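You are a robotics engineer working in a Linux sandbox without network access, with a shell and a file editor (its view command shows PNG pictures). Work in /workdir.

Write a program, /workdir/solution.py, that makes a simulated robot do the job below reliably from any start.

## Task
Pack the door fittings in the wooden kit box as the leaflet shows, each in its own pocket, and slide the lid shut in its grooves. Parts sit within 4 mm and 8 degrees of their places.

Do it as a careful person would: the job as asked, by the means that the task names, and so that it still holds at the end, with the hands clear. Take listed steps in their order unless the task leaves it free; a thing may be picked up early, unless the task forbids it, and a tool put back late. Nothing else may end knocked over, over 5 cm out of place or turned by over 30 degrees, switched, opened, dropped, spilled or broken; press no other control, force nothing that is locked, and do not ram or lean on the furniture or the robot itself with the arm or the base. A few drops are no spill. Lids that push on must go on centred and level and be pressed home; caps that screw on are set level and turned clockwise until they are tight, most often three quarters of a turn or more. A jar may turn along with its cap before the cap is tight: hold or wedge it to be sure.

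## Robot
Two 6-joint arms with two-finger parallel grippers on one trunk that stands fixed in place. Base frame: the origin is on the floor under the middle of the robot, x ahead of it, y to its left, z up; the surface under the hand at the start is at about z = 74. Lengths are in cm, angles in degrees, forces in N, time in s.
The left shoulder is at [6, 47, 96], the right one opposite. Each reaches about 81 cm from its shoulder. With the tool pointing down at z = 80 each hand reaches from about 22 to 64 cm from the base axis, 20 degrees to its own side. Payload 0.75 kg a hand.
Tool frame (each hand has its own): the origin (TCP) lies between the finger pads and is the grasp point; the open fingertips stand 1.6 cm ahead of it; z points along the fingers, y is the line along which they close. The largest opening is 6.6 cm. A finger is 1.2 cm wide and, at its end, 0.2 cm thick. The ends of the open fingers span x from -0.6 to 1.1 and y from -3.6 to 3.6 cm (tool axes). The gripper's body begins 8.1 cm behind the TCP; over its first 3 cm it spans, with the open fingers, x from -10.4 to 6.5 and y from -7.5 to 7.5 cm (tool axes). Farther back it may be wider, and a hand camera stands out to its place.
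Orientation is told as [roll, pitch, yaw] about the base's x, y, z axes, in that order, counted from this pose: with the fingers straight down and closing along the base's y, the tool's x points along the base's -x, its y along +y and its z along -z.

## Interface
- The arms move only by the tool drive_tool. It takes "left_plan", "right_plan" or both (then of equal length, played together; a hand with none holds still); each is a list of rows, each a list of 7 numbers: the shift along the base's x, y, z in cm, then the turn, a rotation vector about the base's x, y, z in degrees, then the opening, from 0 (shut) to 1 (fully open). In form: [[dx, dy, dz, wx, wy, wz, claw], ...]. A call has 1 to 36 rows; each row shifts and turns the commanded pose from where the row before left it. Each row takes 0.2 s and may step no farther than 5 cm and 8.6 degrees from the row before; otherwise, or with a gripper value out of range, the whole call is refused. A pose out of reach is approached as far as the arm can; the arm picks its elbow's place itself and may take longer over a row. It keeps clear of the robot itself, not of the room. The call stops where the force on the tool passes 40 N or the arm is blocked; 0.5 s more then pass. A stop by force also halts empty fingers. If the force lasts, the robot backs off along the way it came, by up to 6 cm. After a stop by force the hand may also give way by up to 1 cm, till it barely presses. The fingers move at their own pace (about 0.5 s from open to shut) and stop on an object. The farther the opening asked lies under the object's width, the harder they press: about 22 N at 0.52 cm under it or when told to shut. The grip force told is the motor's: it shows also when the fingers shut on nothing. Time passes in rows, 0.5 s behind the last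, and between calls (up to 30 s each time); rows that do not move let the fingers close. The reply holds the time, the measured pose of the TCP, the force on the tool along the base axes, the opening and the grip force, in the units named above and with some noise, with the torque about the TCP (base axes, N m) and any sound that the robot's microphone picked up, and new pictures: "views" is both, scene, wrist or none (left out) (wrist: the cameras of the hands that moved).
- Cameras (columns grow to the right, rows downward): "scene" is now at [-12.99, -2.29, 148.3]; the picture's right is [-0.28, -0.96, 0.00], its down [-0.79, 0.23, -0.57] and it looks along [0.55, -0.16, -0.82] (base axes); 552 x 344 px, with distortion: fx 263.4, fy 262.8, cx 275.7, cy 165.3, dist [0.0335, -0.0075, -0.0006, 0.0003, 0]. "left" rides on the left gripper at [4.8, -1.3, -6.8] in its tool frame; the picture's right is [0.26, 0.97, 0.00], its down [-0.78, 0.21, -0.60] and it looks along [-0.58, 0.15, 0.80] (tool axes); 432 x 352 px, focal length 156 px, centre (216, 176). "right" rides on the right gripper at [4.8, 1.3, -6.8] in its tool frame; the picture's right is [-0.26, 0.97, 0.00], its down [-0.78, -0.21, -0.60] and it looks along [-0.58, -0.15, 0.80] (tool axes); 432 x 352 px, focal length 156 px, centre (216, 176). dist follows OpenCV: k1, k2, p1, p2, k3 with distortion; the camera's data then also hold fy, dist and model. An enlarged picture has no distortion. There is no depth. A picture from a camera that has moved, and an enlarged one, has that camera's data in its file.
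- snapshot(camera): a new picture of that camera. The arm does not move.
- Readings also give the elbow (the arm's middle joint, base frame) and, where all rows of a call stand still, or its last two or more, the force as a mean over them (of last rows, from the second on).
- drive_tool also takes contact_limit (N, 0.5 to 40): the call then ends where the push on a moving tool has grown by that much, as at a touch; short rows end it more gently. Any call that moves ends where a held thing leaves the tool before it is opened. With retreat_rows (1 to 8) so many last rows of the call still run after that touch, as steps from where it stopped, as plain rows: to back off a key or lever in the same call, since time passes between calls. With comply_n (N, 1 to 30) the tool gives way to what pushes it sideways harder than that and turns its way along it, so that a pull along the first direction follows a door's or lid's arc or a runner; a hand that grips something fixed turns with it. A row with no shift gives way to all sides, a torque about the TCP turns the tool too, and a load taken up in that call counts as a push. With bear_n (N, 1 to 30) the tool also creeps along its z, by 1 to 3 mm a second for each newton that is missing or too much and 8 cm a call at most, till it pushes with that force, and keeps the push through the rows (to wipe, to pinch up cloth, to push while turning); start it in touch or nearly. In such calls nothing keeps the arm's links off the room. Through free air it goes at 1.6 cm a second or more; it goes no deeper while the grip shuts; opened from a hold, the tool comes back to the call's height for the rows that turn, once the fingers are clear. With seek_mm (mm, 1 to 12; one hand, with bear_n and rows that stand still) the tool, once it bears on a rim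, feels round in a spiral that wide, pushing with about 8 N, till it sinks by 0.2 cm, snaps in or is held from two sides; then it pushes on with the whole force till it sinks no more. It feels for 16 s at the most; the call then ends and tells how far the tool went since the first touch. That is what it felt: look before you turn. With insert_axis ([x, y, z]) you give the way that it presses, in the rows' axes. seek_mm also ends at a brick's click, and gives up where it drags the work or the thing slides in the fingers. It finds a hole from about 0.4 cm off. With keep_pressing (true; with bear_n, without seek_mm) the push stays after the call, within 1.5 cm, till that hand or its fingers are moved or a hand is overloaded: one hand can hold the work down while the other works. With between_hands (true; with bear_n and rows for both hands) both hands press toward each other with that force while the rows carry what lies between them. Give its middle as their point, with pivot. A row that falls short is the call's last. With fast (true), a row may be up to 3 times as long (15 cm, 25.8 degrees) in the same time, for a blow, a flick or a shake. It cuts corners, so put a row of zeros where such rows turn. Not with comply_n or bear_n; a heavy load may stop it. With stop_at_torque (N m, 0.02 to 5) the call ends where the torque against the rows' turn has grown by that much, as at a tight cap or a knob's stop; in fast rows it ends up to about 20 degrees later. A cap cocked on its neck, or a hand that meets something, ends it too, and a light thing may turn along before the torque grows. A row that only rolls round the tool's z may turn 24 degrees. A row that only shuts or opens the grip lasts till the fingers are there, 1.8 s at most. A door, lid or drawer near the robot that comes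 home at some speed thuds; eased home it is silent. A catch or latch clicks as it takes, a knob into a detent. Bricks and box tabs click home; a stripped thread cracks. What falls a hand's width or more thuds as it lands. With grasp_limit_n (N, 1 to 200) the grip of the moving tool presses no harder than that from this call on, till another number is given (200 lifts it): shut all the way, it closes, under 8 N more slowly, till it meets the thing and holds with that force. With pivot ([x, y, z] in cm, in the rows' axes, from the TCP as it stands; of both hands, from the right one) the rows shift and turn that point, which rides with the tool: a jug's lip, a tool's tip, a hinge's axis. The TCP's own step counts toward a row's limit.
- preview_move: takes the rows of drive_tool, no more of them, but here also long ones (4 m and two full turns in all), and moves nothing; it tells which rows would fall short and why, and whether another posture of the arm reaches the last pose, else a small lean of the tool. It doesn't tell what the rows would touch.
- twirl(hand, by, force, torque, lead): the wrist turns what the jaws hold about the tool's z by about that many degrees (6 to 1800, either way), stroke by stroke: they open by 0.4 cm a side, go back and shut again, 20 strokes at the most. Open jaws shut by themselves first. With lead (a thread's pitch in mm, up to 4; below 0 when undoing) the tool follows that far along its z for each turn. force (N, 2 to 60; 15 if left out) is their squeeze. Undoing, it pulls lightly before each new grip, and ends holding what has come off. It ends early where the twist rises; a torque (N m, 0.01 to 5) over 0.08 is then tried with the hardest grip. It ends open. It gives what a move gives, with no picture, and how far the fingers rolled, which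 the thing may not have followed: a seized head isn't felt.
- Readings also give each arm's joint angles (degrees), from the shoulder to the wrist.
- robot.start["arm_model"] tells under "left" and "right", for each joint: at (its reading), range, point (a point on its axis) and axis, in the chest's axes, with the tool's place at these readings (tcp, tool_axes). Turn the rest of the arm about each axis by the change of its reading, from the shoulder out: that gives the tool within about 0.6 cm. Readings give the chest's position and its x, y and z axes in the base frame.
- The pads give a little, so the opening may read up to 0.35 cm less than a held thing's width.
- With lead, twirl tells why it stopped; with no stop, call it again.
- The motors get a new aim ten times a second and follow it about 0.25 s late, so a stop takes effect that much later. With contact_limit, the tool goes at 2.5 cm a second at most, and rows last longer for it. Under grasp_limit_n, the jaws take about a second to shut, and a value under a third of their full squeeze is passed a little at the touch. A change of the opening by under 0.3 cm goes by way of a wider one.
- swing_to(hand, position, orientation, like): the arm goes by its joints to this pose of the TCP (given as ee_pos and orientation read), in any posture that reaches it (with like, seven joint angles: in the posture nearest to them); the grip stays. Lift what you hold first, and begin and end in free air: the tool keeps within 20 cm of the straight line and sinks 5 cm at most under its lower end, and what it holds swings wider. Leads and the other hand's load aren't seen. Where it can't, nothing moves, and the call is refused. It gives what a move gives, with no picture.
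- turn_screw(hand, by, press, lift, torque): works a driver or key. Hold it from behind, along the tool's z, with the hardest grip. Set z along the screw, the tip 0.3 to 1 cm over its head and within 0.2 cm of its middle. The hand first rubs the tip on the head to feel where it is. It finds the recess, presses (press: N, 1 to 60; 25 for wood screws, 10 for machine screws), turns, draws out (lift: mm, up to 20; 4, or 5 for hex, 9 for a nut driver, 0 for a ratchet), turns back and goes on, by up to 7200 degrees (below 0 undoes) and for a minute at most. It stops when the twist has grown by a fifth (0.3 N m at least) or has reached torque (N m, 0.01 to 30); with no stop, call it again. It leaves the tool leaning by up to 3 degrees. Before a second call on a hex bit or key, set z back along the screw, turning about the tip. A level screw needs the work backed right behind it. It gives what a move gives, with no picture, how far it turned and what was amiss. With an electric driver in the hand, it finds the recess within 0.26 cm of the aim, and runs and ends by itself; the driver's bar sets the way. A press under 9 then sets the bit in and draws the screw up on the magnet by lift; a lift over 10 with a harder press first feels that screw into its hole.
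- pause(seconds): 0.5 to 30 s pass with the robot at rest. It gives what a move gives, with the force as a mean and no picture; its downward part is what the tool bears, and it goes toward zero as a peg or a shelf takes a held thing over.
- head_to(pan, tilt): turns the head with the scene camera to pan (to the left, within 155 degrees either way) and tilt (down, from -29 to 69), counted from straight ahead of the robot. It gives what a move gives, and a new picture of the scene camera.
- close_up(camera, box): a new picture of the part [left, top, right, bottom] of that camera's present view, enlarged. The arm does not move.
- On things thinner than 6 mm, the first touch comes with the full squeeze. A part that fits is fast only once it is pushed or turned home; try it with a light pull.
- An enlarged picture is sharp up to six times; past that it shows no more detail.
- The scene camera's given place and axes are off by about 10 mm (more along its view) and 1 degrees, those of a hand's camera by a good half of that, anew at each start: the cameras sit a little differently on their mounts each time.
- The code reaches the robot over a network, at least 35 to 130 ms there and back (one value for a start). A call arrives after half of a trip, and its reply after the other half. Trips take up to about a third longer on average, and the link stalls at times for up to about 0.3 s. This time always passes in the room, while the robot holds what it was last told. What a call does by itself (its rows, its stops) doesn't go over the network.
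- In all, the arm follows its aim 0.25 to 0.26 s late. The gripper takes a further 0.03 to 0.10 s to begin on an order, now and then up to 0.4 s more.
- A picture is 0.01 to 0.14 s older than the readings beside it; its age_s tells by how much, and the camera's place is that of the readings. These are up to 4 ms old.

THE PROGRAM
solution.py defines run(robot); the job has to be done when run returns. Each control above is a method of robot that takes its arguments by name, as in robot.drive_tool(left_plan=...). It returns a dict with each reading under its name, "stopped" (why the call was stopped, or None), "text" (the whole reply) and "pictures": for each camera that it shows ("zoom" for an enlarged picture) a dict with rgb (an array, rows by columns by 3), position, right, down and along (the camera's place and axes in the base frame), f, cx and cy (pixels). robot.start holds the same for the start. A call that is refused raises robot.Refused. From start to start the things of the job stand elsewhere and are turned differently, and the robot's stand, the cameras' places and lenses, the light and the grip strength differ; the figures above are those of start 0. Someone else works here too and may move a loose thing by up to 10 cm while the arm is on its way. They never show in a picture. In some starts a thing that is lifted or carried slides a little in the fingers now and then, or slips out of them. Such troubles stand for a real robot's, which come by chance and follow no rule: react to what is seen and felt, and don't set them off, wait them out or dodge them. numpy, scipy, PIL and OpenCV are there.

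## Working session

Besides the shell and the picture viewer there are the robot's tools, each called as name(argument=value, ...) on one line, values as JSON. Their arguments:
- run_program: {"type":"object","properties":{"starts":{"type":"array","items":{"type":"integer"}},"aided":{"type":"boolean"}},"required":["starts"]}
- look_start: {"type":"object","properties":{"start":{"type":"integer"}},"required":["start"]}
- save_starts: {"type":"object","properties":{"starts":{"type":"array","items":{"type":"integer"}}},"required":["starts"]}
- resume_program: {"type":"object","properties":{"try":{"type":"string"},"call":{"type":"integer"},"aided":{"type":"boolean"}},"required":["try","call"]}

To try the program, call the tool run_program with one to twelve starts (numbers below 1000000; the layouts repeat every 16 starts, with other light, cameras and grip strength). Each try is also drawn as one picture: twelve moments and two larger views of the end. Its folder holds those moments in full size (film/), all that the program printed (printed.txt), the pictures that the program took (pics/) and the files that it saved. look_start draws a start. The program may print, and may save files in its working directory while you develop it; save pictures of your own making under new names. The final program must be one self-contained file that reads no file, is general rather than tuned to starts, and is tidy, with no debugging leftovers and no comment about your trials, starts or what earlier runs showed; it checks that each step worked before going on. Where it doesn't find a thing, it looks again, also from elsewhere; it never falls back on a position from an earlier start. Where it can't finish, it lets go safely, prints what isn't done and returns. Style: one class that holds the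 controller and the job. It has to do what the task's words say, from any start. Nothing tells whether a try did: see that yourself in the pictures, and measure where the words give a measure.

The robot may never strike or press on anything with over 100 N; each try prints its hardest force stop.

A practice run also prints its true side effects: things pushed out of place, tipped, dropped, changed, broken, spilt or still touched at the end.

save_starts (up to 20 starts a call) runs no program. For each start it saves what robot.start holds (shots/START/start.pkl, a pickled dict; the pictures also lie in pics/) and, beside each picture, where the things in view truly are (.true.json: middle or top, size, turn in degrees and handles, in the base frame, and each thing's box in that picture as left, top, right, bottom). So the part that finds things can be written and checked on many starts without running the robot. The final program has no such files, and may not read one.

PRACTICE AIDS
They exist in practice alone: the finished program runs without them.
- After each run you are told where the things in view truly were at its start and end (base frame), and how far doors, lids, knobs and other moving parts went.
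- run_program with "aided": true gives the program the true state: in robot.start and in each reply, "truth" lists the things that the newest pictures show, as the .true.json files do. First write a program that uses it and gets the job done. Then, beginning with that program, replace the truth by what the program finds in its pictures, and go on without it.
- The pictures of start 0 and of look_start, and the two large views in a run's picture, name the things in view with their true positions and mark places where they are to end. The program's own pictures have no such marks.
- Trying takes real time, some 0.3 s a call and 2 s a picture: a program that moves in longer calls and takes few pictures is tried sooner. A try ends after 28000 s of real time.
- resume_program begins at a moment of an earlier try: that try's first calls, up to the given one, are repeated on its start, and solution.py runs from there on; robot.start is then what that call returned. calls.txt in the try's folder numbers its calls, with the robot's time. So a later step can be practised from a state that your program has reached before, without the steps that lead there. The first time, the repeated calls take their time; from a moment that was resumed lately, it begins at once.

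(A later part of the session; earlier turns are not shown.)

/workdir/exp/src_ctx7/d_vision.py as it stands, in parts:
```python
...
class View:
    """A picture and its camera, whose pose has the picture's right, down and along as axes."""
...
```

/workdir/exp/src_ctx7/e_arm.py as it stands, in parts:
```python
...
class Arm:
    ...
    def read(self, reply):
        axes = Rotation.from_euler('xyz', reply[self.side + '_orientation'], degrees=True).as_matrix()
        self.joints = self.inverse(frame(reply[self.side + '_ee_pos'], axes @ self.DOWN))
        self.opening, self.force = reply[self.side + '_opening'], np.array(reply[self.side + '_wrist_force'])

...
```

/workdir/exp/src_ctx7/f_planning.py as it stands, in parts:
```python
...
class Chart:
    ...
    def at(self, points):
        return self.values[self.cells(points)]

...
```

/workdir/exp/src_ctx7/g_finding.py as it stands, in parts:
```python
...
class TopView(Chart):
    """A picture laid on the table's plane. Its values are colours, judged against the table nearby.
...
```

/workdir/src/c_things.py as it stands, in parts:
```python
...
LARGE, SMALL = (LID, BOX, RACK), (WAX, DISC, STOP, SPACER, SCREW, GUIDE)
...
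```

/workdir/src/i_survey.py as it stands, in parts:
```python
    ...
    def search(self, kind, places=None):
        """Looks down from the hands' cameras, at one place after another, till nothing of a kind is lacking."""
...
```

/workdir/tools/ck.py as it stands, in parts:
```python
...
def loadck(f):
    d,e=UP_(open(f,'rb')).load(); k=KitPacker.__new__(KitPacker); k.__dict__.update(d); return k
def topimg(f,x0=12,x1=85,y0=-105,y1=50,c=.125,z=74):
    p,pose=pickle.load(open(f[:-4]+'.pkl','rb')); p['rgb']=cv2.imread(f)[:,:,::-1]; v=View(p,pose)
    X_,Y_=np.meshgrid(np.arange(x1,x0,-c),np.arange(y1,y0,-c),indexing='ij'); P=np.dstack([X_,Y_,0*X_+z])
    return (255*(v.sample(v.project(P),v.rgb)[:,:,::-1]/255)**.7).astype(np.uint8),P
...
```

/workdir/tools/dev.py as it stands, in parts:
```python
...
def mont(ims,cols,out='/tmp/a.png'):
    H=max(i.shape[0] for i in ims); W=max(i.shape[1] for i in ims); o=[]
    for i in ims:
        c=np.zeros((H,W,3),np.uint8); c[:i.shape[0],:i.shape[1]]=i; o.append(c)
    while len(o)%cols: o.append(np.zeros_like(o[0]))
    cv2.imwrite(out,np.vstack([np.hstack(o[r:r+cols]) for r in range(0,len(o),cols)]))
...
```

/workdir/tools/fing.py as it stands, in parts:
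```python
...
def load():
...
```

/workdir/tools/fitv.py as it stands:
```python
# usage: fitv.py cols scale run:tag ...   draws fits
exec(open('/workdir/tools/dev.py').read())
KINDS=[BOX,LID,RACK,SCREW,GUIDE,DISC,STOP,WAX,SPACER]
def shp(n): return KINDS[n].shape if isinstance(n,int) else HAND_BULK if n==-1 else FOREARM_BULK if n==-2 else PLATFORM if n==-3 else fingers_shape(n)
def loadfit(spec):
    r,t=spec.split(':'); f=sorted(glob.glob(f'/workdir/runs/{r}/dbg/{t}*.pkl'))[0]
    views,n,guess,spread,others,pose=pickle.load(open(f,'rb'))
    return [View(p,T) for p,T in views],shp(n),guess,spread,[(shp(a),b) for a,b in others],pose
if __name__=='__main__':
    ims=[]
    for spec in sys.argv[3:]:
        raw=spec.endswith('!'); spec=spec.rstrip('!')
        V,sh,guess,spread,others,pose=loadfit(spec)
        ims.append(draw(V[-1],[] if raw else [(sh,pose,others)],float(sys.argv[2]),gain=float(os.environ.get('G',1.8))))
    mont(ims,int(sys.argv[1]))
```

```bash
cd /workdir; free -m; nproc; cat /sys/fs/cgroup/memory.max /sys/fs/cgroup/memory.peak /sys/fs/cgroup/memory.events 2>/dev/null; dmesg 2>/dev/null | tail -5; ls -la --time-style=full-iso runs/028_start0/ runs/028_start15 | head -30; df -h /workdir | tail -1; du -sh runs
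```

```text
               total        used        free      shared  buff/cache   available
Mem:            3984         382        2716          13        1130        3602
Swap:              0           0           0
2
runs/028_start0/:
total 1472
drwxr-xr-x  5 agent agent    4096 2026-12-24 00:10:43.745571330 +0000 .
drwxr-xr-x 67 agent agent    4096 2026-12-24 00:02:46.921592743 +0000 ..
-rw-r--r--  1 agent agent    1841 1970-01-01 00:00:00.000000000 +0000 calls.txt
drwxr-xr-x  2 agent agent    4096 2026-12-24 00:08:11.165578182 +0000 dbg
drwxr-xr-x  2 agent agent    4096 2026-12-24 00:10:43.733571330 +0000 film
-rw-r--r--  1 agent agent 1339993 1970-01-01 00:00:00.000000000 +0000 film.png
-rw-r--r--  1 agent agent    6414 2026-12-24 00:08:11.170148882 +0000 out.txt
drwxr-xr-x  2 agent agent    4096 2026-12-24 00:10:13.113572705 +0000 pics
-rw-r--r--  1 agent agent       0 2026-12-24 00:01:06.022738799 +0000 printed.txt
-rw-r--r--  1 agent agent  127577 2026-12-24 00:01:05.437214262 +0000 solution.py

runs/028_start15:
total 1400
drwxr-xr-x  5 agent agent    4096 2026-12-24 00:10:13.481591018 +0000 .
drwxr-xr-x 67 agent agent    4096 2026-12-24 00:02:46.921592743 +0000 ..
-rw-r--r--  1 agent agent    1733 1970-01-01 00:00:00.000000000 +0000 calls.txt
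drwxr-xr-x  2 agent agent    4096 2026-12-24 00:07:28.705580089 +0000 dbg
drwxr-xr-x  2 agent agent    4096 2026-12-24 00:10:13.245572699 +0000 film
-rw-r--r--  1 agent agent 1266551 1970-01-01 00:00:00.000000000 +0000 film.png
-rw-r--r--  1 agent agent    6146 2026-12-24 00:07:28.711330572 +0000 out.txt
drwxr-xr-x  2 agent agent    4096 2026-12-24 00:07:28.495605039 +0000 pics
-rw-r--r--  1 agent agent       0 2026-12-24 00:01:02.325597440 +0000 printed.txt
-rw-r--r--  1 agent agent  127577 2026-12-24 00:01:01.756436962 +0000 solution.py
/dev/vda        252G   13G   69G  16% /
12G	runs
```

```bash
cd /workdir; cat src/g_finding.py; sed -n 1,94p src/d_vision.py
```

```text
# ---------------------------------------------------------------- finding things from above

GREY, DARK, WHITE, WOOD, YELLOW, RED, BLUE = range(7)
MAIN_COLOURS = {BOX: WOOD, LID: WOOD, RACK: WOOD, WAX: YELLOW, DISC: WHITE,
                STOP: DARK, SPACER: DARK, SCREW: DARK, GUIDE: GREY}


def colour_of(red, green, blue):
    """Sorts shares of the table's red, green and blue into a few colours."""
    light, tint = (red + green + blue) / 3, np.log((red + 0.04) / (np.maximum(blue, 0) + 0.04))
    return np.select([(red > 1.7 * green + 0.03) & (tint > 0.5), tint > 0.8, tint > 0.27, light < 0.48,
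                      tint < -0.2, light > 1.25], [RED, YELLOW, WOOD, DARK, BLUE, WHITE], GREY)


def blurred(values, weights, size):
    """The weighted mean of values round each cell."""
    step = max(1, int(size / 2))
    small = [cv2.GaussianBlur(cv2.resize(np.float32(part), None, fx=1 / step, fy=1 / step,
                                         interpolation=cv2.INTER_AREA), (0, 0), size / step)
             for part in (values * weights[..., None], weights)]
    mean = (small[0] + 1e-7 * values[weights > 0].mean(0)) / (small[1][..., None] + 1e-7)
    return cv2.resize(np.float32(mean), weights.shape[::-1], interpolation=cv2.INTER_LINEAR)


def grown(mask, cells):
    cells = int(round(cells))
    disk = cv2.getStructuringElement(cv2.MORPH_ELLIPSE, (2 * abs(cells) + 1,) * 2)
    return (cv2.dilate if cells > 0 else cv2.erode)(mask.astype(np.uint8), disk) > 0


def patches(mask, least):
    """The connected parts of a mask that have at least a number of cells."""
    labels = ndimage.label(mask)[0]
    return mask & (np.bincount(labels.ravel()) >= least)[labels]


def hull_of(mask):
    hull = cv2.convexHull(np.argwhere(mask)[:, ::-1].astype(np.int32))
    return cv2.fillConvexPoly(np.zeros(mask.shape, np.uint8), hull, 1) > 0


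class TopView(Chart):
    """A picture laid on the table's plane. Its values are colours, judged against the table nearby.

    Unknown cells tell nothing about further things: they lie off the table or show a known thing.
    """
    DOUBT = 0.35

    def __init__(self, view, low, high, cell, table=None):
        super().__init__(low, high, cell, 0)
        self.view, self.origin, self.scene = view, view.pose[:3, 3], []
        self.points = np.dstack([self.spots(), np.full(self.values.shape, TABLE_Z)])
        pixels = view.project(self.points)
        self.shown = view.inside(pixels, 1)
        self.rgb = view.sample(pixels, cv2.GaussianBlur(view.rgb, (0, 0), 0.5)) + 1
        self.table = None if table is None else table.at(self.points) > 0
        self.find_table()
        self.cards = self.find_cards()
        self.covered = np.zeros_like(self.table)
        self.unknown = ~grown(self.table & self.shown, -0.2 / cell) | self.cards

    def find_table(self):
        """Spreads out from the commonest grey, following the light, to find the bare table."""
        x, y, _ = np.moveaxis(self.points, -1, 0)
        middle, given = (np.abs(x - 48) < 18) & (np.abs(y + 5) < 38) & self.shown, self.table is not None
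        shade = np.median(self.rgb[middle & (np.ptp(self.rgb, axis=2) < 0.3 * self.rgb.mean(2))], axis=0)
        for _ in range(8):
            red, green, blue = np.moveaxis(self.rgb / shade, -1, 0)
            self.values, self.light = colour_of(red, green, blue), np.log((red + green + blue) / 3)
            plain = (np.abs(np.log(red / blue)) < 0.11) & (np.abs(self.light) < 0.17) & self.shown
            yellow = (self.values == YELLOW) & (self.light > -0.25)
            self.line = grown(yellow & grown(yellow.sum(0, keepdims=True) * self.cell > 9, 2), 0.5 / self.cell)
            core = grown(plain | self.line, -1)
            labels = ndimage.label(core)[0]
            self.bare = grown(labels == np.argmax(np.bincount(labels[middle], minlength=2)[1:]) + 1, 1)
            self.table = self.table if given else self.squared(self.bare)
            self.plain = grown(patches(core & self.table, 8 / self.cell ** 2), 1)
            shade = blurred(self.rgb, self.plain & ~self.line, 3.5 / self.cell)

    def squared(self, mask):
        """All behind the front edge of a mask and right of its left edge, the two being square to each other."""
        corners = self.low + self.cell * (cv2.convexHull(np.argwhere(mask).astype(np.int32))[:, 0] + 0.5)
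        turns = np.array([rot((0, 0, yaw))[:2, :2] for yaw in np.arange(-10, 10.1, 0.2)])
        turn = turns[((corners - (30, -10)) @ turns)[..., 0].min(1).argmax()]
        spots, corners = self.spots() @ turn, corners @ turn
        return (spots[..., 0] >= corners[:, 0].min()) & (spots[..., 1] <= corners[:, 1].max())

    def find_cards(self):
        """Where leaflets show: they are large and white."""
        white = grown((self.values == WHITE) & self.table, 0.3 / self.cell)
        labels, count = ndimage.label(patches(white, 55 / self.cell ** 2))
        return np.any([labels < 0] + [hull_of(labels == label + 1) for label in range(count)], axis=0)

    def likeness(self, shape, pose, margin):
        """The window of cells round a thing, where it would show in them, and in which colours."""
        corners = carry(pose, shape.corners) - self.origin
        shadow = self.origin + corners * (TABLE_Z - self.origin[2]) / np.minimum(corners[:, 2:], -1)
        rows, columns = self.cells(np.array([shadow.min(0) - margin, shadow.max(0) + margin]))
        window = np.s_[rows[0]:rows[1] + 1, columns[0]:columns[1] + 1]
        rays = unit(self.points[window] - self.origin)
        depth, look = cast([(shape, pose)], self.origin, rays.reshape(-1, 3))
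        light, warmth = np.nan_to_num(look).T.reshape(2, *rays.shape[:2])
        colours = colour_of(light + warmth / 2, light, light - warmth / 2)
        return window, np.isfinite(depth).reshape(light.shape), colours

    def explain(self, shape, pose, open_topped=False, margin=1.0):
        """Takes note of a known thing. Others may still show on top of an open one."""
        window, shown, colours = self.likeness(shape, pose, margin)
        explained = grown(shown, 0.35 / self.cell)
        self.covered[window] |= explained
        if open_topped:
            alike = [grown(shown & (colours == colour), 0.35 / self.cell) & (self.values[window] == colour)
                     for colour in np.unique(colours[shown])]
            explained &= np.any(alike + [~grown(shown, -0.2 / self.cell)], axis=0)
        self.unknown[window] |= explained
        self.scene.append((shape, pose))

    def evidence(self, kind):
        """For each colour that a thing may have, how far each cell speaks for it."""
        def signs(sure, akin):
            return np.float32(np.select([self.unknown, sure, akin], [self.DOUBT, 1.0, 0.1], -0.6))

        seen = self.values
        pale = np.isin(seen, (GREY, WHITE, BLUE))
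        if kind.shape.shiny:
            odd = signs(pale & (np.abs(self.light) > 0.1) & ~self.line, pale | self.line)
            return {GREY: odd, WHITE: odd}
        warm, dark = np.isin(seen, (WOOD, YELLOW, RED)), seen == DARK
        size = (1.4 if kind is SCREW else 3.0) / self.cell
        broad = grown(grown(grown((self.light < -0.5) & ~warm & ~self.covered, 1), -size), size + 1)
        return {GREY: signs(pale & ~self.bare, pale), WHITE: signs(seen == WHITE, pale & (self.light > 0.1)),
                DARK: signs(dark & ~broad, (self.light < -0.4) & (seen != WOOD) & ~broad),
                WOOD: signs(seen == WOOD, warm | dark),
                YELLOW: signs(seen == RED if kind is STOP else warm & ~self.bare, warm | dark)}

    def match(self, kind, pose, layers, reach):
        """Slides a thing's likeness about a pose. Returns how well it matches at best, and where."""
        window, shown, colours = self.likeness(kind.shape, pose, 0.8)
        if shown.sum() < 10:
            return -1.0, pose
        pad = int(reach / self.cell)
        cells = np.ix_(*(np.clip(np.arange(part.start - pad, part.stop + pad), 0, size - 1)
                         for part, size in zip(window, self.values.shape)))

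        def slid(layer, mask):
            return cv2.matchTemplate(np.float32(layer), np.float32(mask), cv2.TM_CCORR)

        ring = grown(shown, 0.7 / self.cell) & ~grown(shown, 0.3 / self.cell)
        scores = -0.7 * slid(layers[MAIN_COLOURS[kind]][cells] == 1, ring / max(ring.sum(), 1))
        for colour in layers.keys() & set(colours[shown]):
            scores += slid(layers[colour][cells], (shown & (colours == colour)) / shown.sum())
        best = np.unravel_index(scores.argmax(), scores.shape)
        return scores[best], shifted(pose, (*(self.cell * (np.array(best) - pad)), 0))

    def seeds(self, kind, layers):
        """The middles of the patches that have a small thing's main colour. A large one is sought all over."""
        if not kind.small:
            return [(x, y, TABLE_Z) for x, y in ((50, -25), (50, 20), (35, -72))[:3 if kind is LID else 2]]
        size = 0.4 * kind.radius / self.cell
        soft = cv2.GaussianBlur(np.float32(layers[MAIN_COLOURS[kind]] == 1), (0, 0), size)
        peaks = (soft == ndimage.maximum_filter(soft, int(3 * size))) & (soft > (0.09 if kind is SCREW else 0.25))
        labels, count = ndimage.label(peaks)
        seeds = [self.points[part][0, 0] for part in ndimage.find_objects(labels, count)]
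        return [seed for seed in seeds if seed[1] > self.low[1] + 10]

    def likely_poses(self, kind, seed, layers, rest):
        """The pose near a seed in which a thing matches best, and the best that faces the other way."""
        place = self.origin + (seed - self.origin) * (1 - rest[2, 3] / (self.origin[2] - TABLE_Z))
        yaws = np.array(kind.yaws(rest, 15))
        trials = [self.match(kind, flat(*place[:2], TABLE_Z, yaw) @ rest, layers,
                             0.7 * kind.radius + 0.5 if kind.small else 25)
                  for yaw in yaws]
        scores = np.array([score for score, _ in trials])
        opposite = np.abs(wrap(yaws - yaws[scores.argmax()])) > 140
        return [max((self.match(kind, nudged(trials[best][1], (0, 0, 0, 0, 0, turn)), layers, 0.2 * kind.radius)
                     for turn in (0, -7, -3.5, 3.5, 7)), key=lambda trial: trial[0])
                for best in {scores.argmax(), (scores + 0.2 * opposite).argmax()} if scores[best] > 0.25]

    def supported(self, kind, pose):
        """A pose found on the table, slid along the line of sight till it lies in view on the known things."""
        bases = [(shape, place) for shape, place in self.scene if kind.small and shape in (BOX.shape, RACK.shape)]
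        ray = (self.origin - pose[:3, 3]) / (self.origin[2] - pose[2, 3])
        for rise in (0, 0.6, 2.0):
            points = carry(shifted(pose, rise * ray), np.vstack([k * kind.shape.corners[::3] for k in (0.3, 0.7)]))
            tops = np.max([0 * points[:, 0]] + [piece.tops(place, points[:, :2]) for shape, place in bases
                                                for piece in shape.pieces], 0)
            hidden = cast(bases, self.origin, unit(points - self.origin))[0] < norm(points - self.origin)
            if np.percentile(tops, 75) < TABLE_Z + rise + 0.2 and hidden.mean() < 0.75:
                return shifted(pose, ray * (1.5 if kind is SCREW and rise == 2.0 else rise))
        return pose

    def fitted(self, kind, pose):
        """The pose corrected by the edges in the picture, and the share of these that was found."""
        turn = 0.01 if len(kind.yaws(pose, 15)) == 1 else 5
        sizes = (0.25, 0.25, 0.01, 0.01, 0.01, turn) if kind.small else (0.6, 0.6, 0.01, 0.01, 0.01, 2)
        near = [(shape, place) for shape, place in self.scene if norm(place[:3, 3] - pose[:3, 3]) < 26]
        fit = Fit([self.view.around(carry(pose, kind.shape.corners))], kind.shape, pose,
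                  spread_about(frame(pose[:3, 3]), pose, sizes), near)
        return fit.pose, fit.share

    def hides(self, thing):
        window, shown, _ = self.likeness(thing.kind.shape, thing.pose, 0.2)
        return shown.sum() < 10 or self.unknown[window][shown].mean() > (0.45 if thing.kind.small else 0.8)

    def confirms(self, thing):
        """Whether a thing still lies where it was."""
        score, pose = self.match(thing.kind, thing.pose, self.evidence(thing.kind), 0.7)
        pose, share = self.fitted(thing.kind, pose)
        step = gap(pose, thing.pose)
        return score + 0.6 * share > 0.75 and share > 0.4 and norm(step[:2]) < 0.8 and abs(step[5]) < 8

    def find(self, kind, count=1, any_way_up=False):
        """Up to a number of things of a kind, the clearest first."""
        found, trials = [], {}
        while len(found) < count:
            layers = self.evidence(kind)
            seeds = [tuple(seed) for seed in self.seeds(kind, layers)]
            for seed in set(seeds) - trials.keys():
                fits = [(score - 0.05 * (rest is not kind.rests[0]), *self.fitted(kind, self.supported(kind, pose)))
                        for rest in kind.rests[:None if any_way_up else 1]
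                        for score, pose in self.likely_poses(kind, np.array(seed), layers, rest)]
                trials[seed] = [(score + 0.6 * share, pose) for score, pose, share in fits if share > 0.35]
            merit, pose = max((trial for seed in seeds for trial in trials[seed]),
                              key=lambda trial: trial[0], default=(0, None))
            if merit < 0.8:
                break
            found.append(Thing(kind, pose))
            self.explain(kind.shape, pose, kind is RACK)
            trials = {seed: trial for seed, trial in trials.items() if norm(seed - pose[:3, 3]) > 3 * kind.radius}
        return found

    def heights(self):
        """A guess at the heights of what has not been explained: low things, and leaflets at the back."""
        odd = self.table & ~grown(self.covered, 0.6 / self.cell)
        low = grown(grown(odd & ((self.values != GREY) & ~self.line | ~self.shown), -1), 1)
        labels = ndimage.label(grown(grown(low & self.shown | self.cards, 2.5 / self.cell), -2.5 / self.cell))[0]
        tall = np.any([self.cards] + [hull_of(labels == label) for label in set(labels[-1]) - {0}], axis=0)
        tall &= self.points[..., 0] > 62
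        return np.select([tall & odd | tall & (self.points[..., 0] > 76), low], [25, 4], 0) + TABLE_Z


# ---------------------------------------------------------------- pictures

def told_pose(picture):
    left, _, right = np.linalg.svd(np.array([picture[k] for k in ('right', 'down', 'along')], float).T)
    return frame(picture['position'], left @ right)


class View:
    """A picture and its camera, whose pose has the picture's right, down and along as axes."""

    def __init__(self, picture, pose=None):
        self.picture, self.pose = picture, told_pose(picture) if pose is None else pose
        self.focal = np.array([picture['f'], picture.get('fy', picture['f'])], float)
        self.centre = np.array([picture['cx'], picture['cy']], float)
        self.dist = picture.get('dist')
        self.rgb = np.asarray(picture['rgb'], np.float32)
        self.size = np.array(self.rgb.shape[1::-1])
        red, _, blue = self.rgb.transpose(2, 0, 1)
        light = self.rgb.mean(2)
        grey = (light > np.percentile(light, 40)) & (np.abs(red - blue) < 0.3 * light)
        balance = np.median(red[grey] / blue[grey]) if grey.sum() > 500 else 1.08
        self.channels = np.dstack([light, red - balance * blue]).astype(np.float32)

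    def around(self, points, margin=25):
        """The part of the view that shows some points."""
        pixels, part = self.project(points), copy.copy(self)
        low = np.clip(pixels.min(0) - margin, 0, self.size - 8).astype(int)
        high = np.clip(pixels.max(0) + margin, low + 8, self.size).astype(int)
        part.rgb, part.channels = (image[low[1]:high[1], low[0]:high[0]] for image in (self.rgb, self.channels))
        part.centre, part.size = self.centre - low, high - low
        return part

    def project(self, points):
        local = carry(inv(self.pose), points)
        xy = local[..., :2] / np.maximum(local[..., 2:], 0.05)
        if self.dist is not None:
            square = np.minimum((xy ** 2).sum(-1, keepdims=True), 4)
            xy = xy * (1 + self.dist[0] * square + self.dist[1] * square ** 2)
        return xy * self.focal + self.centre

    def rays(self, pixels):
        xy = seen = (np.asarray(pixels, float) - self.centre) / self.focal
        for _ in range(0 if self.dist is None else 4):
            square = (xy ** 2).sum(-1, keepdims=True)
            xy = seen / (1 + self.dist[0] * square + self.dist[1] * square ** 2)
        return unit(np.concatenate([xy, np.ones_like(xy[..., :1])], -1) @ self.pose[:3, :3].T)

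    def on_plane(self, pixels, z):
        rays = self.rays(pixels)
        return self.pose[:3, 3] + rays * ((z - self.pose[2, 3]) / np.minimum(rays[..., 2:], -0.01))

    def inside(self, pixels, margin=0.0):
        return ((pixels > margin) & (pixels < self.size - margin)).all(-1)

    def sample(self, pixels, image=None):
        image = self.channels if image is None else image
        places = (np.asarray(pixels) - 0.5).astype(np.float32)
        return cv2.remap(image, places[..., 0], places[..., 1], cv2.INTER_LINEAR, borderMode=cv2.BORDER_REPLICATE)

    def slopes(self, blur):
        """Changes of both channels to the right and downward, against the brightness nearby."""
        soft = cv2.GaussianBlur(self.channels, (0, 0), blur)
        size = 2 * int(1.5 * blur + 1) + 1
        scale = (cv2.dilate(soft[..., 0], np.ones((size, size))) + 6)[..., None] / (2.5 * blur + 1)
        return np.dstack([np.gradient(soft, axis=1) / scale, np.gradient(soft, axis=0) / scale])


class Outline:
    """The edge points of a shape that should show in a view, and the contrast across each."""

    def __init__(self, view, shape, pose, others, most=900):
        self.view, self.shiny = view, shape.shiny
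        origin = view.pose[:3, 3]
        points, ways = carry(pose, shape.points), shape.ways @ pose[:3, :3].T
        pixels = view.project(points)
        along = view.project(points + 0.01 * ways) - pixels
        ahead = (points - origin) @ view.pose[:3, 2]
        keep = np.flatnonzero(view.inside(pixels, 3) & (ahead > 1.5)
                              & (norm(along) * ahead > 0.003 * view.focal[0]))
        pixels, across = pixels[keep], unit(along[keep]) @ np.array([[0, 1], [-1, 0]])
        probe = np.maximum(1.4, 0.06 * view.focal[0] / ahead[keep, None]) * across
        rays = view.rays(np.vstack([pixels + k * probe for k in (-1, 1, 0, -0.35, 0.35)]))
        depth, look = cast([(shape, pose)] + list(others), origin, rays)
        before, after, _, just_before, just_after = look.reshape(5, -1, 2)
        scale = np.maximum(before[:, :1], after[:, :1]) + 0.08
        contrast, sharp = (after - before) / scale, (just_after - just_before) / scale
        shown = depth.reshape(5, -1)[2] > norm(points[keep] - origin) - 0.12
        with np.errstate(invalid='ignore'):
            plain = (norm(contrast) > 0.24) & (norm(after - before) > 0.2)
            good = np.flatnonzero(shown & plain & (norm(sharp - contrast) < 0.5 * norm(contrast)))
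        if len(good) > most:
            good = good[np.linspace(0, len(good) - 1, most).astype(int)]
```

```bash
cd /workdir; cat tools/st.py tools/ck.py tools/dev.py | head -80; ls runs/028_start12/dbg | grep -E 'ck|over.*png' | tr '\n' ' '; grep -v '    fit' runs/028_start12/out.txt | sed -n 1,60p | cut -c1-200 | grep -E 'stock|CK|grip|set_down' | head -20
```

```text
import sys; A=sys.argv[1:]; sys.argv=sys.argv[:1]
exec(open('/workdir/tools/ck.py').read())
k=loadck(A[0]); im,P=topimg(A[1],20,80,-62,50,.125); im=im.copy(); px=lambda p:(int((50-p[1])*8),int((80-p[0])*8))
room=np.minimum(k.elbow_room([]).values,k.inland().values); m=k.table.with_values(room).at(P)>.1
cv2.drawContours(im,cv2.findContours(m.astype(np.uint8),cv2.RETR_LIST,cv2.CHAIN_APPROX_NONE)[0],-1,(0,0,255),1)
for th in k.things:
    if th.kind is SCREW and th.seat is None:
        t=time.time(); S=k.stages(th); seat=k.empty_seats()[0][1]; mv=k.plan(th,k.site(th,[k.box.pose@seat],fussy=2),S); print(th.place,round(mv.cost,1),mv.goal[:2,3],mv.final,[len(s.poses) for s in S],round(time.time()-t,1))
for s in S: cv2.circle(im,px(s.poses[0,0,:3,3]),6,(255,0,0),-1)
mont([im],1)
__name__='x'
exec(open('/workdir/tools/fitv.py').read())
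import io
class UP_(pickle.Unpickler):
    def persistent_load(s,p): return KINDS[p[1]] if p[0]=='k' else globals()[p[1]]
def loadck(f):
    d,e=UP_(open(f,'rb')).load(); k=KitPacker.__new__(KitPacker); k.__dict__.update(d); return k
def topimg(f,x0=12,x1=85,y0=-105,y1=50,c=.125,z=74):
    p,pose=pickle.load(open(f[:-4]+'.pkl','rb')); p['rgb']=cv2.imread(f)[:,:,::-1]; v=View(p,pose)
    X_,Y_=np.meshgrid(np.arange(x1,x0,-c),np.arange(y1,y0,-c),indexing='ij'); P=np.dstack([X_,Y_,0*X_+z])
    return (255*(v.sample(v.project(P),v.rgb)[:,:,::-1]/255)**.7).astype(np.uint8),P
if __name__=='x' and len(sys.argv)>1:
    k=loadck('runs/014_start6/dbg/ck30.pkl'); O=sorted(glob.glob('runs/014_start6/dbg/over*.png'),key=lambda f:int(f.split('over')[1][:-4]))
    a,P=topimg(O[1]); b,_=topimg(O[2]); m=k.clutter.at(P)>75; a=a.copy()
    cv2.drawContours(a,cv2.findContours(m.astype(np.uint8),cv2.RETR_LIST,cv2.CHAIN_APPROX_NONE)[0],-1,(0,0,255),1)
    cv2.drawContours(a,cv2.findContours((k.table.at(P)>0).astype(np.uint8),cv2.RETR_LIST,cv2.CHAIN_APPROX_NONE)[0],-1,(0,255,0),1)
    mont([a,b],1)
import sys, glob, json, pickle, os, time
sys.path.insert(0,'/workdir')
open('/tmp/all_src.py','w').write(_s:=''.join(open(_f).read() for _f in sorted(glob.glob('/workdir/src/[a-z]_*.py'))))
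exec(compile(_s,'/tmp/all_src.py','exec'),globals())
np.set_printoptions(suppress=True,precision=2,linewidth=170)
def loadpic(f):
    c=json.load(open(f[:-4]+'.json')); c['rgb']=cv2.imread(f)[:,:,::-1]; return c
def draw(view,items,sc=2,gain=1.0,im=None):
    if im is None:
        im=cv2.resize((255*(view.rgb[:,:,::-1]/255)**(1/gain)).astype(np.uint8),None,fx=sc,fy=sc,interpolation=cv2.INTER_CUBIC)
    for shape,pose,others in items:
        o=Outline(view,shape,pose,others,3000)
        if len(o.points)==0: continue
        px=view.project(carry(pose,o.points)); off,st=o.search(px,2)
        for p,a,b in zip(px,off,st):
            cv2.circle(im,(int((p[0]*sc-.5)*16),int((p[1]*sc-.5)*16)),10,(0,255,0) if abs(a)<1.2 and b>.2 else (0,0,255),-1,cv2.LINE_AA,4)
    return im
def mont(ims,cols,out='/tmp/a.png'):
    H=max(i.shape[0] for i in ims); W=max(i.shape[1] for i in ims); o=[]
    for i in ims:
        c=np.zeros((H,W,3),np.uint8); c[:i.shape[0],:i.shape[1]]=i; o.append(c)
    while len(o)%cols: o.append(np.zeros_like(o[0]))
    cv2.imwrite(out,np.vstack([np.hstack(o[r:r+cols]) for r in range(0,len(o),cols)]))
R0=np.diag([-1.,1,-1])
def tcp(r,h): return frame(r[h+'_ee_pos'],Rotation.from_euler('xyz',r[h+'_orientation'],degrees=True).as_matrix()@R0)
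ck108.pkl ck125.pkl ck135.pkl ck144.pkl ck153.pkl ck162.pkl ck196.pkl ck219.pkl ck238.pkl ck255.pkl ck274.pkl ck292.pkl ck311.pkl ck32.pkl ck328.pkl ck349.pkl ck373.pkl ck382.pkl ck391.pkl ck400.pkl ck410.pkl ck419.pkl ck428.pkl ck437.pkl ck63.pkl ck91.pkl over135.png over144.png over153.png over162.png over32.png over382.png over391.png over400.png over409.png over419.png over428.png over437.png over446.png over63.png over7.png [32 102] stock lid:0.3 box:0.5 pot:0.3 disc:0.4 disc:0.4 stop:0.5 stop:0.5 spacer:0.6 spacer:0.5 spacer:0.7 spacer:0.6 screw:0.7 screw:0.7 screw:0.6 screw:0.8 guide:0.3 lacking []
[32 102] CK 32 room
[36 124]   grip floor guide at [ 37.57 -47.27  75.7 ] right cost 0.1 tilt 0 final True op 2.2->0.53 held-plan [ 0.01  0.    0.09  0.   -0.    0.  ]
[42 134]   set_down [ 47.12 -33.88  75.7 ] -0
[45 143]   grip lid at [ 37.22 -10.91  74.  ] right cost 0.6 tilt 9 final True op 3.3->1.54 held-plan [ 0.05  0.   -0.02  0.    0.21  0.  ]
[49 154]   set_down [ 30. -50.  74.] -78
[53 164]   grip box at [ 59.75 -12.06  74.  ] right cost 0.5 tilt 9 final True op 2.6->0.86 held-plan [-0.09  0.    0.07  0.    0.08  0.  ]
[63 181] CK 63 pack
[68 196]   grip coach screw at [43.16 14.79 74.59] left cost 5.9 tilt 20 final True op 1.9->0.79 held-plan [ 0.08  0.    0.28 -0.    0.11 -0.  ]
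[91 236] CK 91 pack
[95 246]   grip coach screw at [46.54 27.5  74.59] left cost 1.1 tilt 7 final True op 2.5->0.79 held-plan [0.07 0.   0.   0.   0.12 0.  ]
[108 269] CK 108 pack
[112 282]   grip coach screw at [39.17 23.27 74.59] left cost 0.4 tilt 1 final True op 2.5->0.79 held-plan [-0.2   0.   -0.13  0.   -0.21  0.  ]
[125 308] CK 125 pack
[125 308] TROUBLE there is no way to grip the coach screw in ['persist', 'pack', 'pack', 'take']
[135 323] stock lid:0.1 box:0.4 pot:0.3 disc:0.4 disc:0.4 stop:0.5 stop:0.5 spacer:0.6 spacer:0.5 spacer:0.6 spacer:0.6 screw:0.8 guide:0.4 lacking []
[135 323] CK 135 pack
[135 323] TROUBLE there is no way to grip the coach screw in ['persist', 'pack', 'pack', 'take']
[144 336] stock lid:0.1 box:0.4 pot:0.3 disc:0.4 disc:0.4 stop:0.5 stop:0.5 spacer:0.6 spacer:0.5 spacer:0.6 spacer:0.6 screw:0.8 guide:0.4 lacking []
[144 336] CK 144 pack
```

```bash
cd /workdir; cat > tools/cl.py <<'EOF'
# cl.py run:ck:over ... -> top view with clutter (red low, magenta tall), table (green), things (cyan)
import sys; A=sys.argv[1:]; sys.argv=sys.argv[:1]
exec(open('/workdir/tools/ck.py').read())
ims=[]
for a in A:
    r,c,o=a.split(':'); k=loadck(f'runs/{r}/dbg/ck{c}.pkl'); im,P=topimg(f'runs/{r}/dbg/over{o}.png',14,88,-62,54,.15); im=im.copy(); px=lambda p:(int((54-p[1])/.15),int((88-p[0])/.15))
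    for m,col in ((k.clutter.at(P)>75,(0,0,255)),(k.clutter.at(P)>85,(255,0,255)),(k.table.at(P)>0,(0,255,0))):
        cv2.drawContours(im,cv2.findContours(m.astype(np.uint8),cv2.RETR_LIST,cv2.CHAIN_APPROX_NONE)[0],-1,col,1)
    for th in k.things: cv2.polylines(im,[cv2.convexHull(np.array([px(p) for p in th.corners]))],True,(255,255,0),1)
    ims.append(im)
mont(ims,min(len(ims),2))
EOF
ls runs/028_start13/dbg | grep -E 'ck|over.*png' | tr '\n' ' '; echo; ls runs/028_start24/dbg | grep -E 'ck|over.*png' | tr '\n' ' '; python3 tools/cl.py 028_start12:135:135 028_start24:32:32
```

```text
ck112.pkl ck121.pkl ck130.pkl ck139.pkl ck148.pkl ck157.pkl ck166.pkl ck175.pkl ck184.pkl ck193.pkl ck202.pkl ck211.pkl ck220.pkl ck254.pkl ck266.pkl ck295.pkl ck305.pkl ck315.pkl ck325.pkl ck33.pkl ck335.pkl ck345.pkl ck355.pkl ck365.pkl ck375.pkl ck385.pkl ck395.pkl ck405.pkl ck74.pkl ck96.pkl over112.png over121.png over130.png over139.png over148.png over157.png over166.png over175.png over184.png over193.png over202.png over211.png over220.png over254.png over266.png over295.png over305.png over315.png over325.png over33.png over335.png over345.png over355.png over365.png over375.png over385.png over395.png over405.png over7.png over74.png 
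ck121.pkl ck132.pkl ck144.pkl ck162.pkl ck188.pkl ck205.pkl ck225.pkl ck238.pkl ck258.pkl ck271.pkl ck282.pkl ck293.pkl ck304.pkl ck315.pkl ck32.pkl ck326.pkl ck337.pkl ck348.pkl ck366.pkl ck385.pkl ck397.pkl ck408.pkl ck419.pkl ck431.pkl ck442.pkl ck454.pkl ck465.pkl ck477.pkl ck489.pkl ck501.pkl ck513.pkl ck525.pkl ck536.pkl ck548.pkl ck559.pkl ck571.pkl ck583.pkl ck595.pkl ck607.pkl ck61.pkl ck627.pkl ck638.pkl ck650.pkl ck662.pkl ck674.pkl ck686.pkl ck698.pkl ck710.pkl ck722.pkl ck733.pkl ck750.pkl ck78.pkl ck95.pkl over132.png over144.png over238.png over271.png over282.png over293.png over304.png over315.png over32.png over326.png over337.png over348.png over397.png over408.png over419.png over431.png over442.png over454.png over465.png over477.png over489.png over501.png over513.png over525.png over536.png over548.png over559.png over571.png over583.png over595.png over607.png over61.png over638.png over650.png over662.png over674.png over686.png over698.png over7.png over710.png over722.png over733.png 
```

View /tmp/a.png

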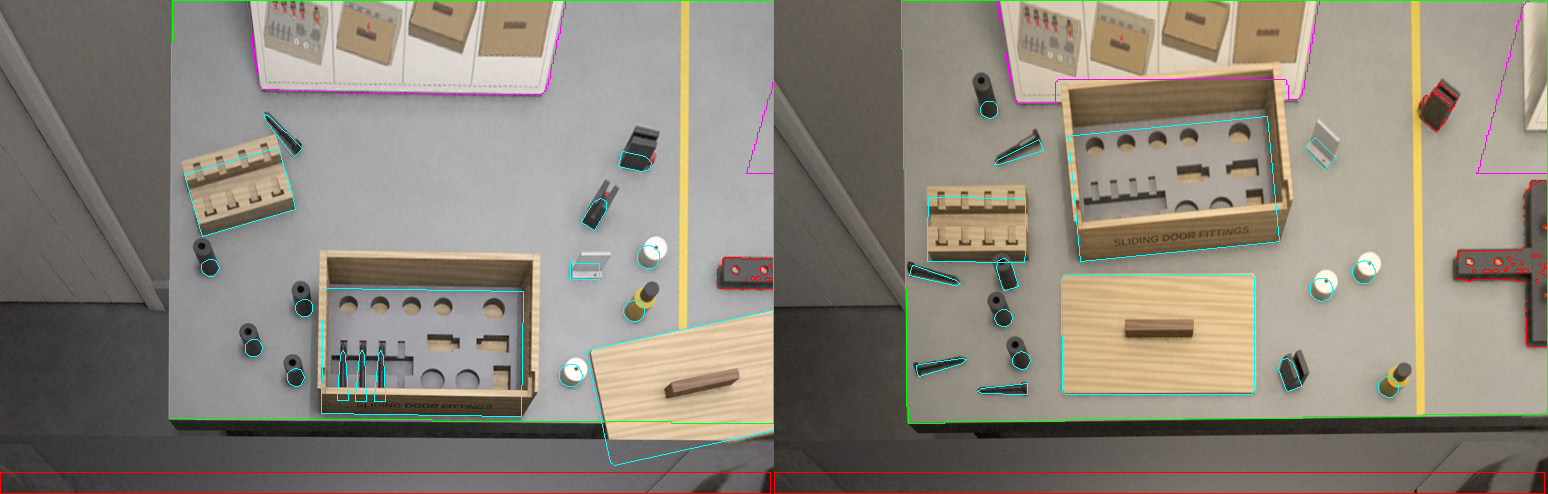

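```bash
cd /workdir; grep -v '    fit' runs/028_start13/out.txt | sed -n 1,50p | cut -c1-220; python3 tools/cl.py 028_start13:74:74 028_start13:112:112
```

```text
[8 26]   search box lacking 0
[8 26]   search lid lacking 0
[33 104]   search box lacking 0
[33 104]   search lid lacking 0
[33 104] stock lid:0.3 box:0.4 pot:0.3 disc:0.3 disc:0.2 stop:0.3 stop:0.2 spacer:76.0[ 46.73 -48.55  75.91] screw:82.8[ 49.64 -52.79  74.59] screw:82.6[ 38.89 -52.79  74.59] screw:82.5[ 42.8  -52.79  74.59] guide:0.3 la
[33 104] CK 33 room
[33 104]   lid_spot [ 28. -27.] -90 inland 6.5 room 1.5
[36 124]   settle miss(tool) [0.08 0.08 0.03] [-0.17 -0.08 -0.16]
[37 125]   grip wax pot at [ 27.98 -19.12  76.3 ] right cost 0.1 tilt 0 final True op 4.8->2.94 held-plan [ 0.13  0.    0.02  0.   -0.07  0.  ]
[43 135]   set_down [ 50.88 -37.38  76.3 ] -15
[43 135]   lid_spot [ 28. -27.] -90 inland 6.5 room 2.0
[46 144]   settle miss(tool) [0.04 0.14 0.02] [ 0.19 -0.22  0.02]
[47 145]   grip anti-jump disc at [ 29.55 -27.69  74.91] right cost 0.3 tilt 0 final True op 5.1->3.21 held-plan [-0.    0.    0.01  0.    0.02  0.  ]
[53 154]   set_down [ 50.12 -29.12  74.91] -15
[53 154]   lid_spot [ 28. -27.] -90 inland 6.5 room 2.0
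[55 164]   settle miss(tool) [ 0.08  0.   -0.06] [ 0.11 -0.36 -0.39]
[56 165]   grip lid at [32.41  5.43 74.  ] right cost 1.3 tilt 9 final True op 3.3->1.55 held-plan [ 0.12  0.   -0.14  0.    0.18  0.  ]
[60 177]   set_down [ 28. -27.  74.] 90
[63 192]   settle miss(tool) [-0.01  0.12  0.08] [-0.21  0.43  0.13]
[64 193]   grip box at [54.7   7.13 74.  ] left cost 0.5 tilt 0 final True op 2.6->0.88 held-plan [-0.01  0.    0.11  0.   -0.14  0.  ]
[74 206]   search box lacking 0
[74 206]   search lid lacking 0
[74 206] CK 74 pack
[77 220]   settle miss(tool) [ 0.09 -0.06  0.32] [0.06 0.23 0.16]
[78 221]   grip coach screw at [37.03 38.57 74.59] left cost 4.8 tilt 19 final True op 1.9->0.8 held-plan [0.07 0.   0.23 0.   0.16 0.  ]
[85 234]   sink screw False 3 hover [0.12 0.05] end [ 0.03 -0.21  0.38 -0.37 -0.27 -0.18] rim 0.71 lift 0.0 [0.25, 0.18] Fz -6.1 tilt 9
[90 242]   sink screw True 3 hover [-0.09 -0.02] end [ 0.16 -0.16  0.17  0.26 -0.81 -0.17] rim 0.71 lift 0.0 [0.39, 0.02] Fz -2.0 tilt 9
[92 243]   sits True [0.15 0.13 0.23] 1
[96 249]   sits True [-0.03  0.07  0.01] 0
[96 249]   inspect coach screw seated True TRUE [-0.06  0.15  0.  ] yaw -1 tilt 60
[96 249] CK 96 pack
[99 267] TROUBLE the wall spacer is not where it was in ['pack', 'take', 'sight_neighbours', 'sight']
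[99 267] TROUBLE the coach screw is not where it was in ['pack', 'take', 'sight_neighbours', 'sight']
[103 281]   STOP stopped in row 16 (right hand): the force on the tool passed its limit at 46 N (the readings are from after the stop); the commanded pose is now the measured one
[103 281] TROUBLE stopped in row 16 (right hand): the force on the tool passed its limit at 46 N (the readings are from after the stop); the commanded pose is now the measured one in ['take', 'g', 'grip', 'follow']
[106 288]   search coach screw lacking 1
[112 294]   search box lacking 0
[112 294]   search lid lacking 0
[112 294] stock lid:0.2 box:0.3 pot:0.4 disc:0.3 disc:0.4 stop:0.3 stop:0.2 screw:71.2[ 49.35 -52.42  74.59] screw:69.4[ 39.54 -52.38  74.59] guide:0.3 spacer:0.3 spacer:0.3 spacer:0.4 spacer:0.3 screw:0.3 lacking []
[112 294]   recover 
[112 294] CK 112 pack
[112 294] TROUBLE there is no way to grip the coach screw in ['persist', 'pack', 'pack', 'take']
[114 307] TROUBLE there is no way to touch the coach screw in ['g', 'free_up', 'g', 'drag']
[121 310]   search box lacking 0
[121 310]   search lid lacking 0
[121 310] stock lid:0.2 box:0.3 pot:0.4 disc:0.3 disc:0.4 stop:0.3 stop:0.2 screw:71.2[ 49.35 -52.42  74.59] screw:69.4[ 39.54 -52.38  74.59] guide:0.3 spacer:0.3 spacer:0.3 spacer:0.4 spacer:0.3 screw:0.3 lacking []
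[121 310]   recover 
[121 310] CK 121 pack
[121 310] TROUBLE there is no way to grip the coach screw in ['persist', 'pack', 'pack', 'take']
[123 318] TROUBLE there is no way to touch the coach screw in ['g', 'free_up', 'g', 'drag']
```

View /tmp/a.png

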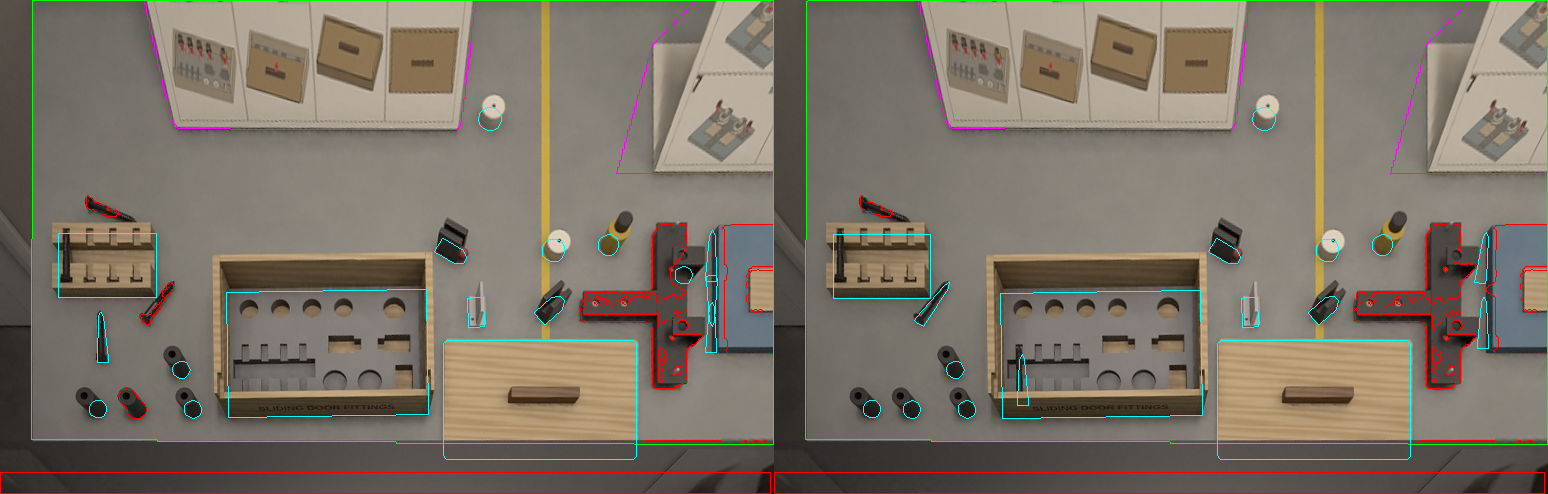

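```bash
cd /workdir; cat > tools/ft.py <<'EOF'
# ft.py [run prefixes] : redo the first stock-taking of saved runs, compare with the truth
import sys; A=sys.argv[1:]; sys.argv=sys.argv[:1]
exec(open('/workdir/tools/ck.py').read())
import re,resource
def loadover(f):
    p,pose=pickle.load(open(f[:-4]+'.pkl','rb')); p['rgb']=cv2.imread(f)[:,:,::-1]; return View(p,pose)
def truth(start):
    T={}
    for f in glob.glob(f'shots/{start%16}/pics/*.true.json'):
        j=json.load(open(f)); j=j if isinstance(j,list) else j.get('things',j)
        for t in j: T[(t['name'],tuple(np.round(t['centre'])))]=t
    return list(T.values())
def cases(A):
    for d in sorted(sum((glob.glob(f'runs/{a}*') for a in A),[])):
        m=re.search(r'CK (\d+) room',open(d+'/out.txt').read()) if os.path.exists(d+'/out.txt') else None
        if m and os.path.exists(f'{d}/dbg/over{m[1]}.png'): yield d,m[1],int(d.split('start')[1])
if 'line' in A:
    for d,n,s in cases([a for a in A if a!='line']):
        v=loadover(f'{d}/dbg/over{n}.png'); w=TopView(v,(8,-125),(90,58),.25); y=np.median(w.points[w.line][:,1]); T=truth(s)
        print(d,'line',y,'box',[round(t['centre'][1]-y,1) for t in T if 'box' in t['name']],'parts beyond',round(min(t['centre'][1] for t in T if any(k.name in t['name'] for k in SMALL))-y,1),'left edge',w.points[w.table][:,1].max()-y)
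EOF
python3 tools/ft.py line 028 026; ls shots | tr '\n' ' '; head -c 600 shots/0/pics/000_scene.true.json
```

```text
runs/026_start2 line -48.375 box [np.float64(37.5)] parts beyond -0.2 left edge 77.0
runs/026_start4 line -42.875 box [np.float64(34.5)] parts beyond 1.4 left edge 77.0
runs/026_start5 line -42.875 box [np.float64(38.1)] parts beyond -4.6 left edge 77.0
runs/026_start7 line -33.125 box [np.float64(39.5)] parts beyond -0.2 left edge 77.0
runs/026_start8 line -42.625 box [np.float64(36.1)] parts beyond -2.3 left edge 77.25
runs/026_start9 line -33.375 box [np.float64(40.6)] parts beyond 1.4 left edge 77.25
runs/028_start0 line -42.875 box [np.float64(38.3)] parts beyond -0.6 left edge 76.75
runs/028_start1 line -43.875 box [np.float64(39.5)] parts beyond 6.5 left edge 77.5
runs/028_start10 line -32.875 box [np.float64(39.8)] parts beyond 3.1 left edge 77.25
runs/028_start11 line -33.125 box [np.float64(41.2)] parts beyond -0.2 left edge 77.0
runs/028_start12 line -48.375 box [np.float64(36.7)] parts beyond 1.3 left edge 77.0
runs/028_start13 line -27.625 box [np.float64(34.4)] parts beyond -1.2 left edge 44.75
runs/028_start14 line -43.875 box [np.float64(34.4)] parts beyond 2.4 left edge 77.75
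runs/028_start15 line -42.875 box [np.float64(38.4)] parts beyond -0.2 left edge 77.25
runs/028_start18 line -48.375 box [np.float64(37.5)] parts beyond -0.2 left edge 77.0
runs/028_start19 line -37.375 box [np.float64(38.1)] parts beyond -2.1 left edge 77.25
runs/028_start24 line -42.625 box [np.float64(36.1)] parts beyond -2.3 left edge 77.5
runs/028_start6 line -38.375 box [np.float64(38.1)] parts beyond -0.1 left edge 77.5
0 1 10 11 12 13 14 15 2 3 4 5 6 7 8 9 {"time_s": 0.0, "things": [{"name": "wooden kit box", "centre": [59.1, -4.6, 77.4], "size": [30.0, 18.8, 6.9], "yaw": -87.0, "tilt": 0, "foot_top_z": [74.0, 80.9], "box": [176, 92, 271, 153]}, {"name": "sliding lid", "centre": [36.0, -5.3, 75.2], "size": [28.9, 17.8, 2.4], "yaw": -91.0, "tilt": 0, "foot_top_z": [74.0, 76.4], "box": [194, 142, 290, 206]}, {"name": "wall spacer", "centre": [29.4, 29.0, 75.9], "size": [2.6, 2.6, 3.8], "yaw": -141.0, "tilt": 0, "foot_top_z": [74.0, 77.8], "box": [122, 209, 137, 223]}, {"name": "wall spacer", "centre": [34.7, 28.0, 75.9], "size": [2.6, 2.6, 3.8], "
```

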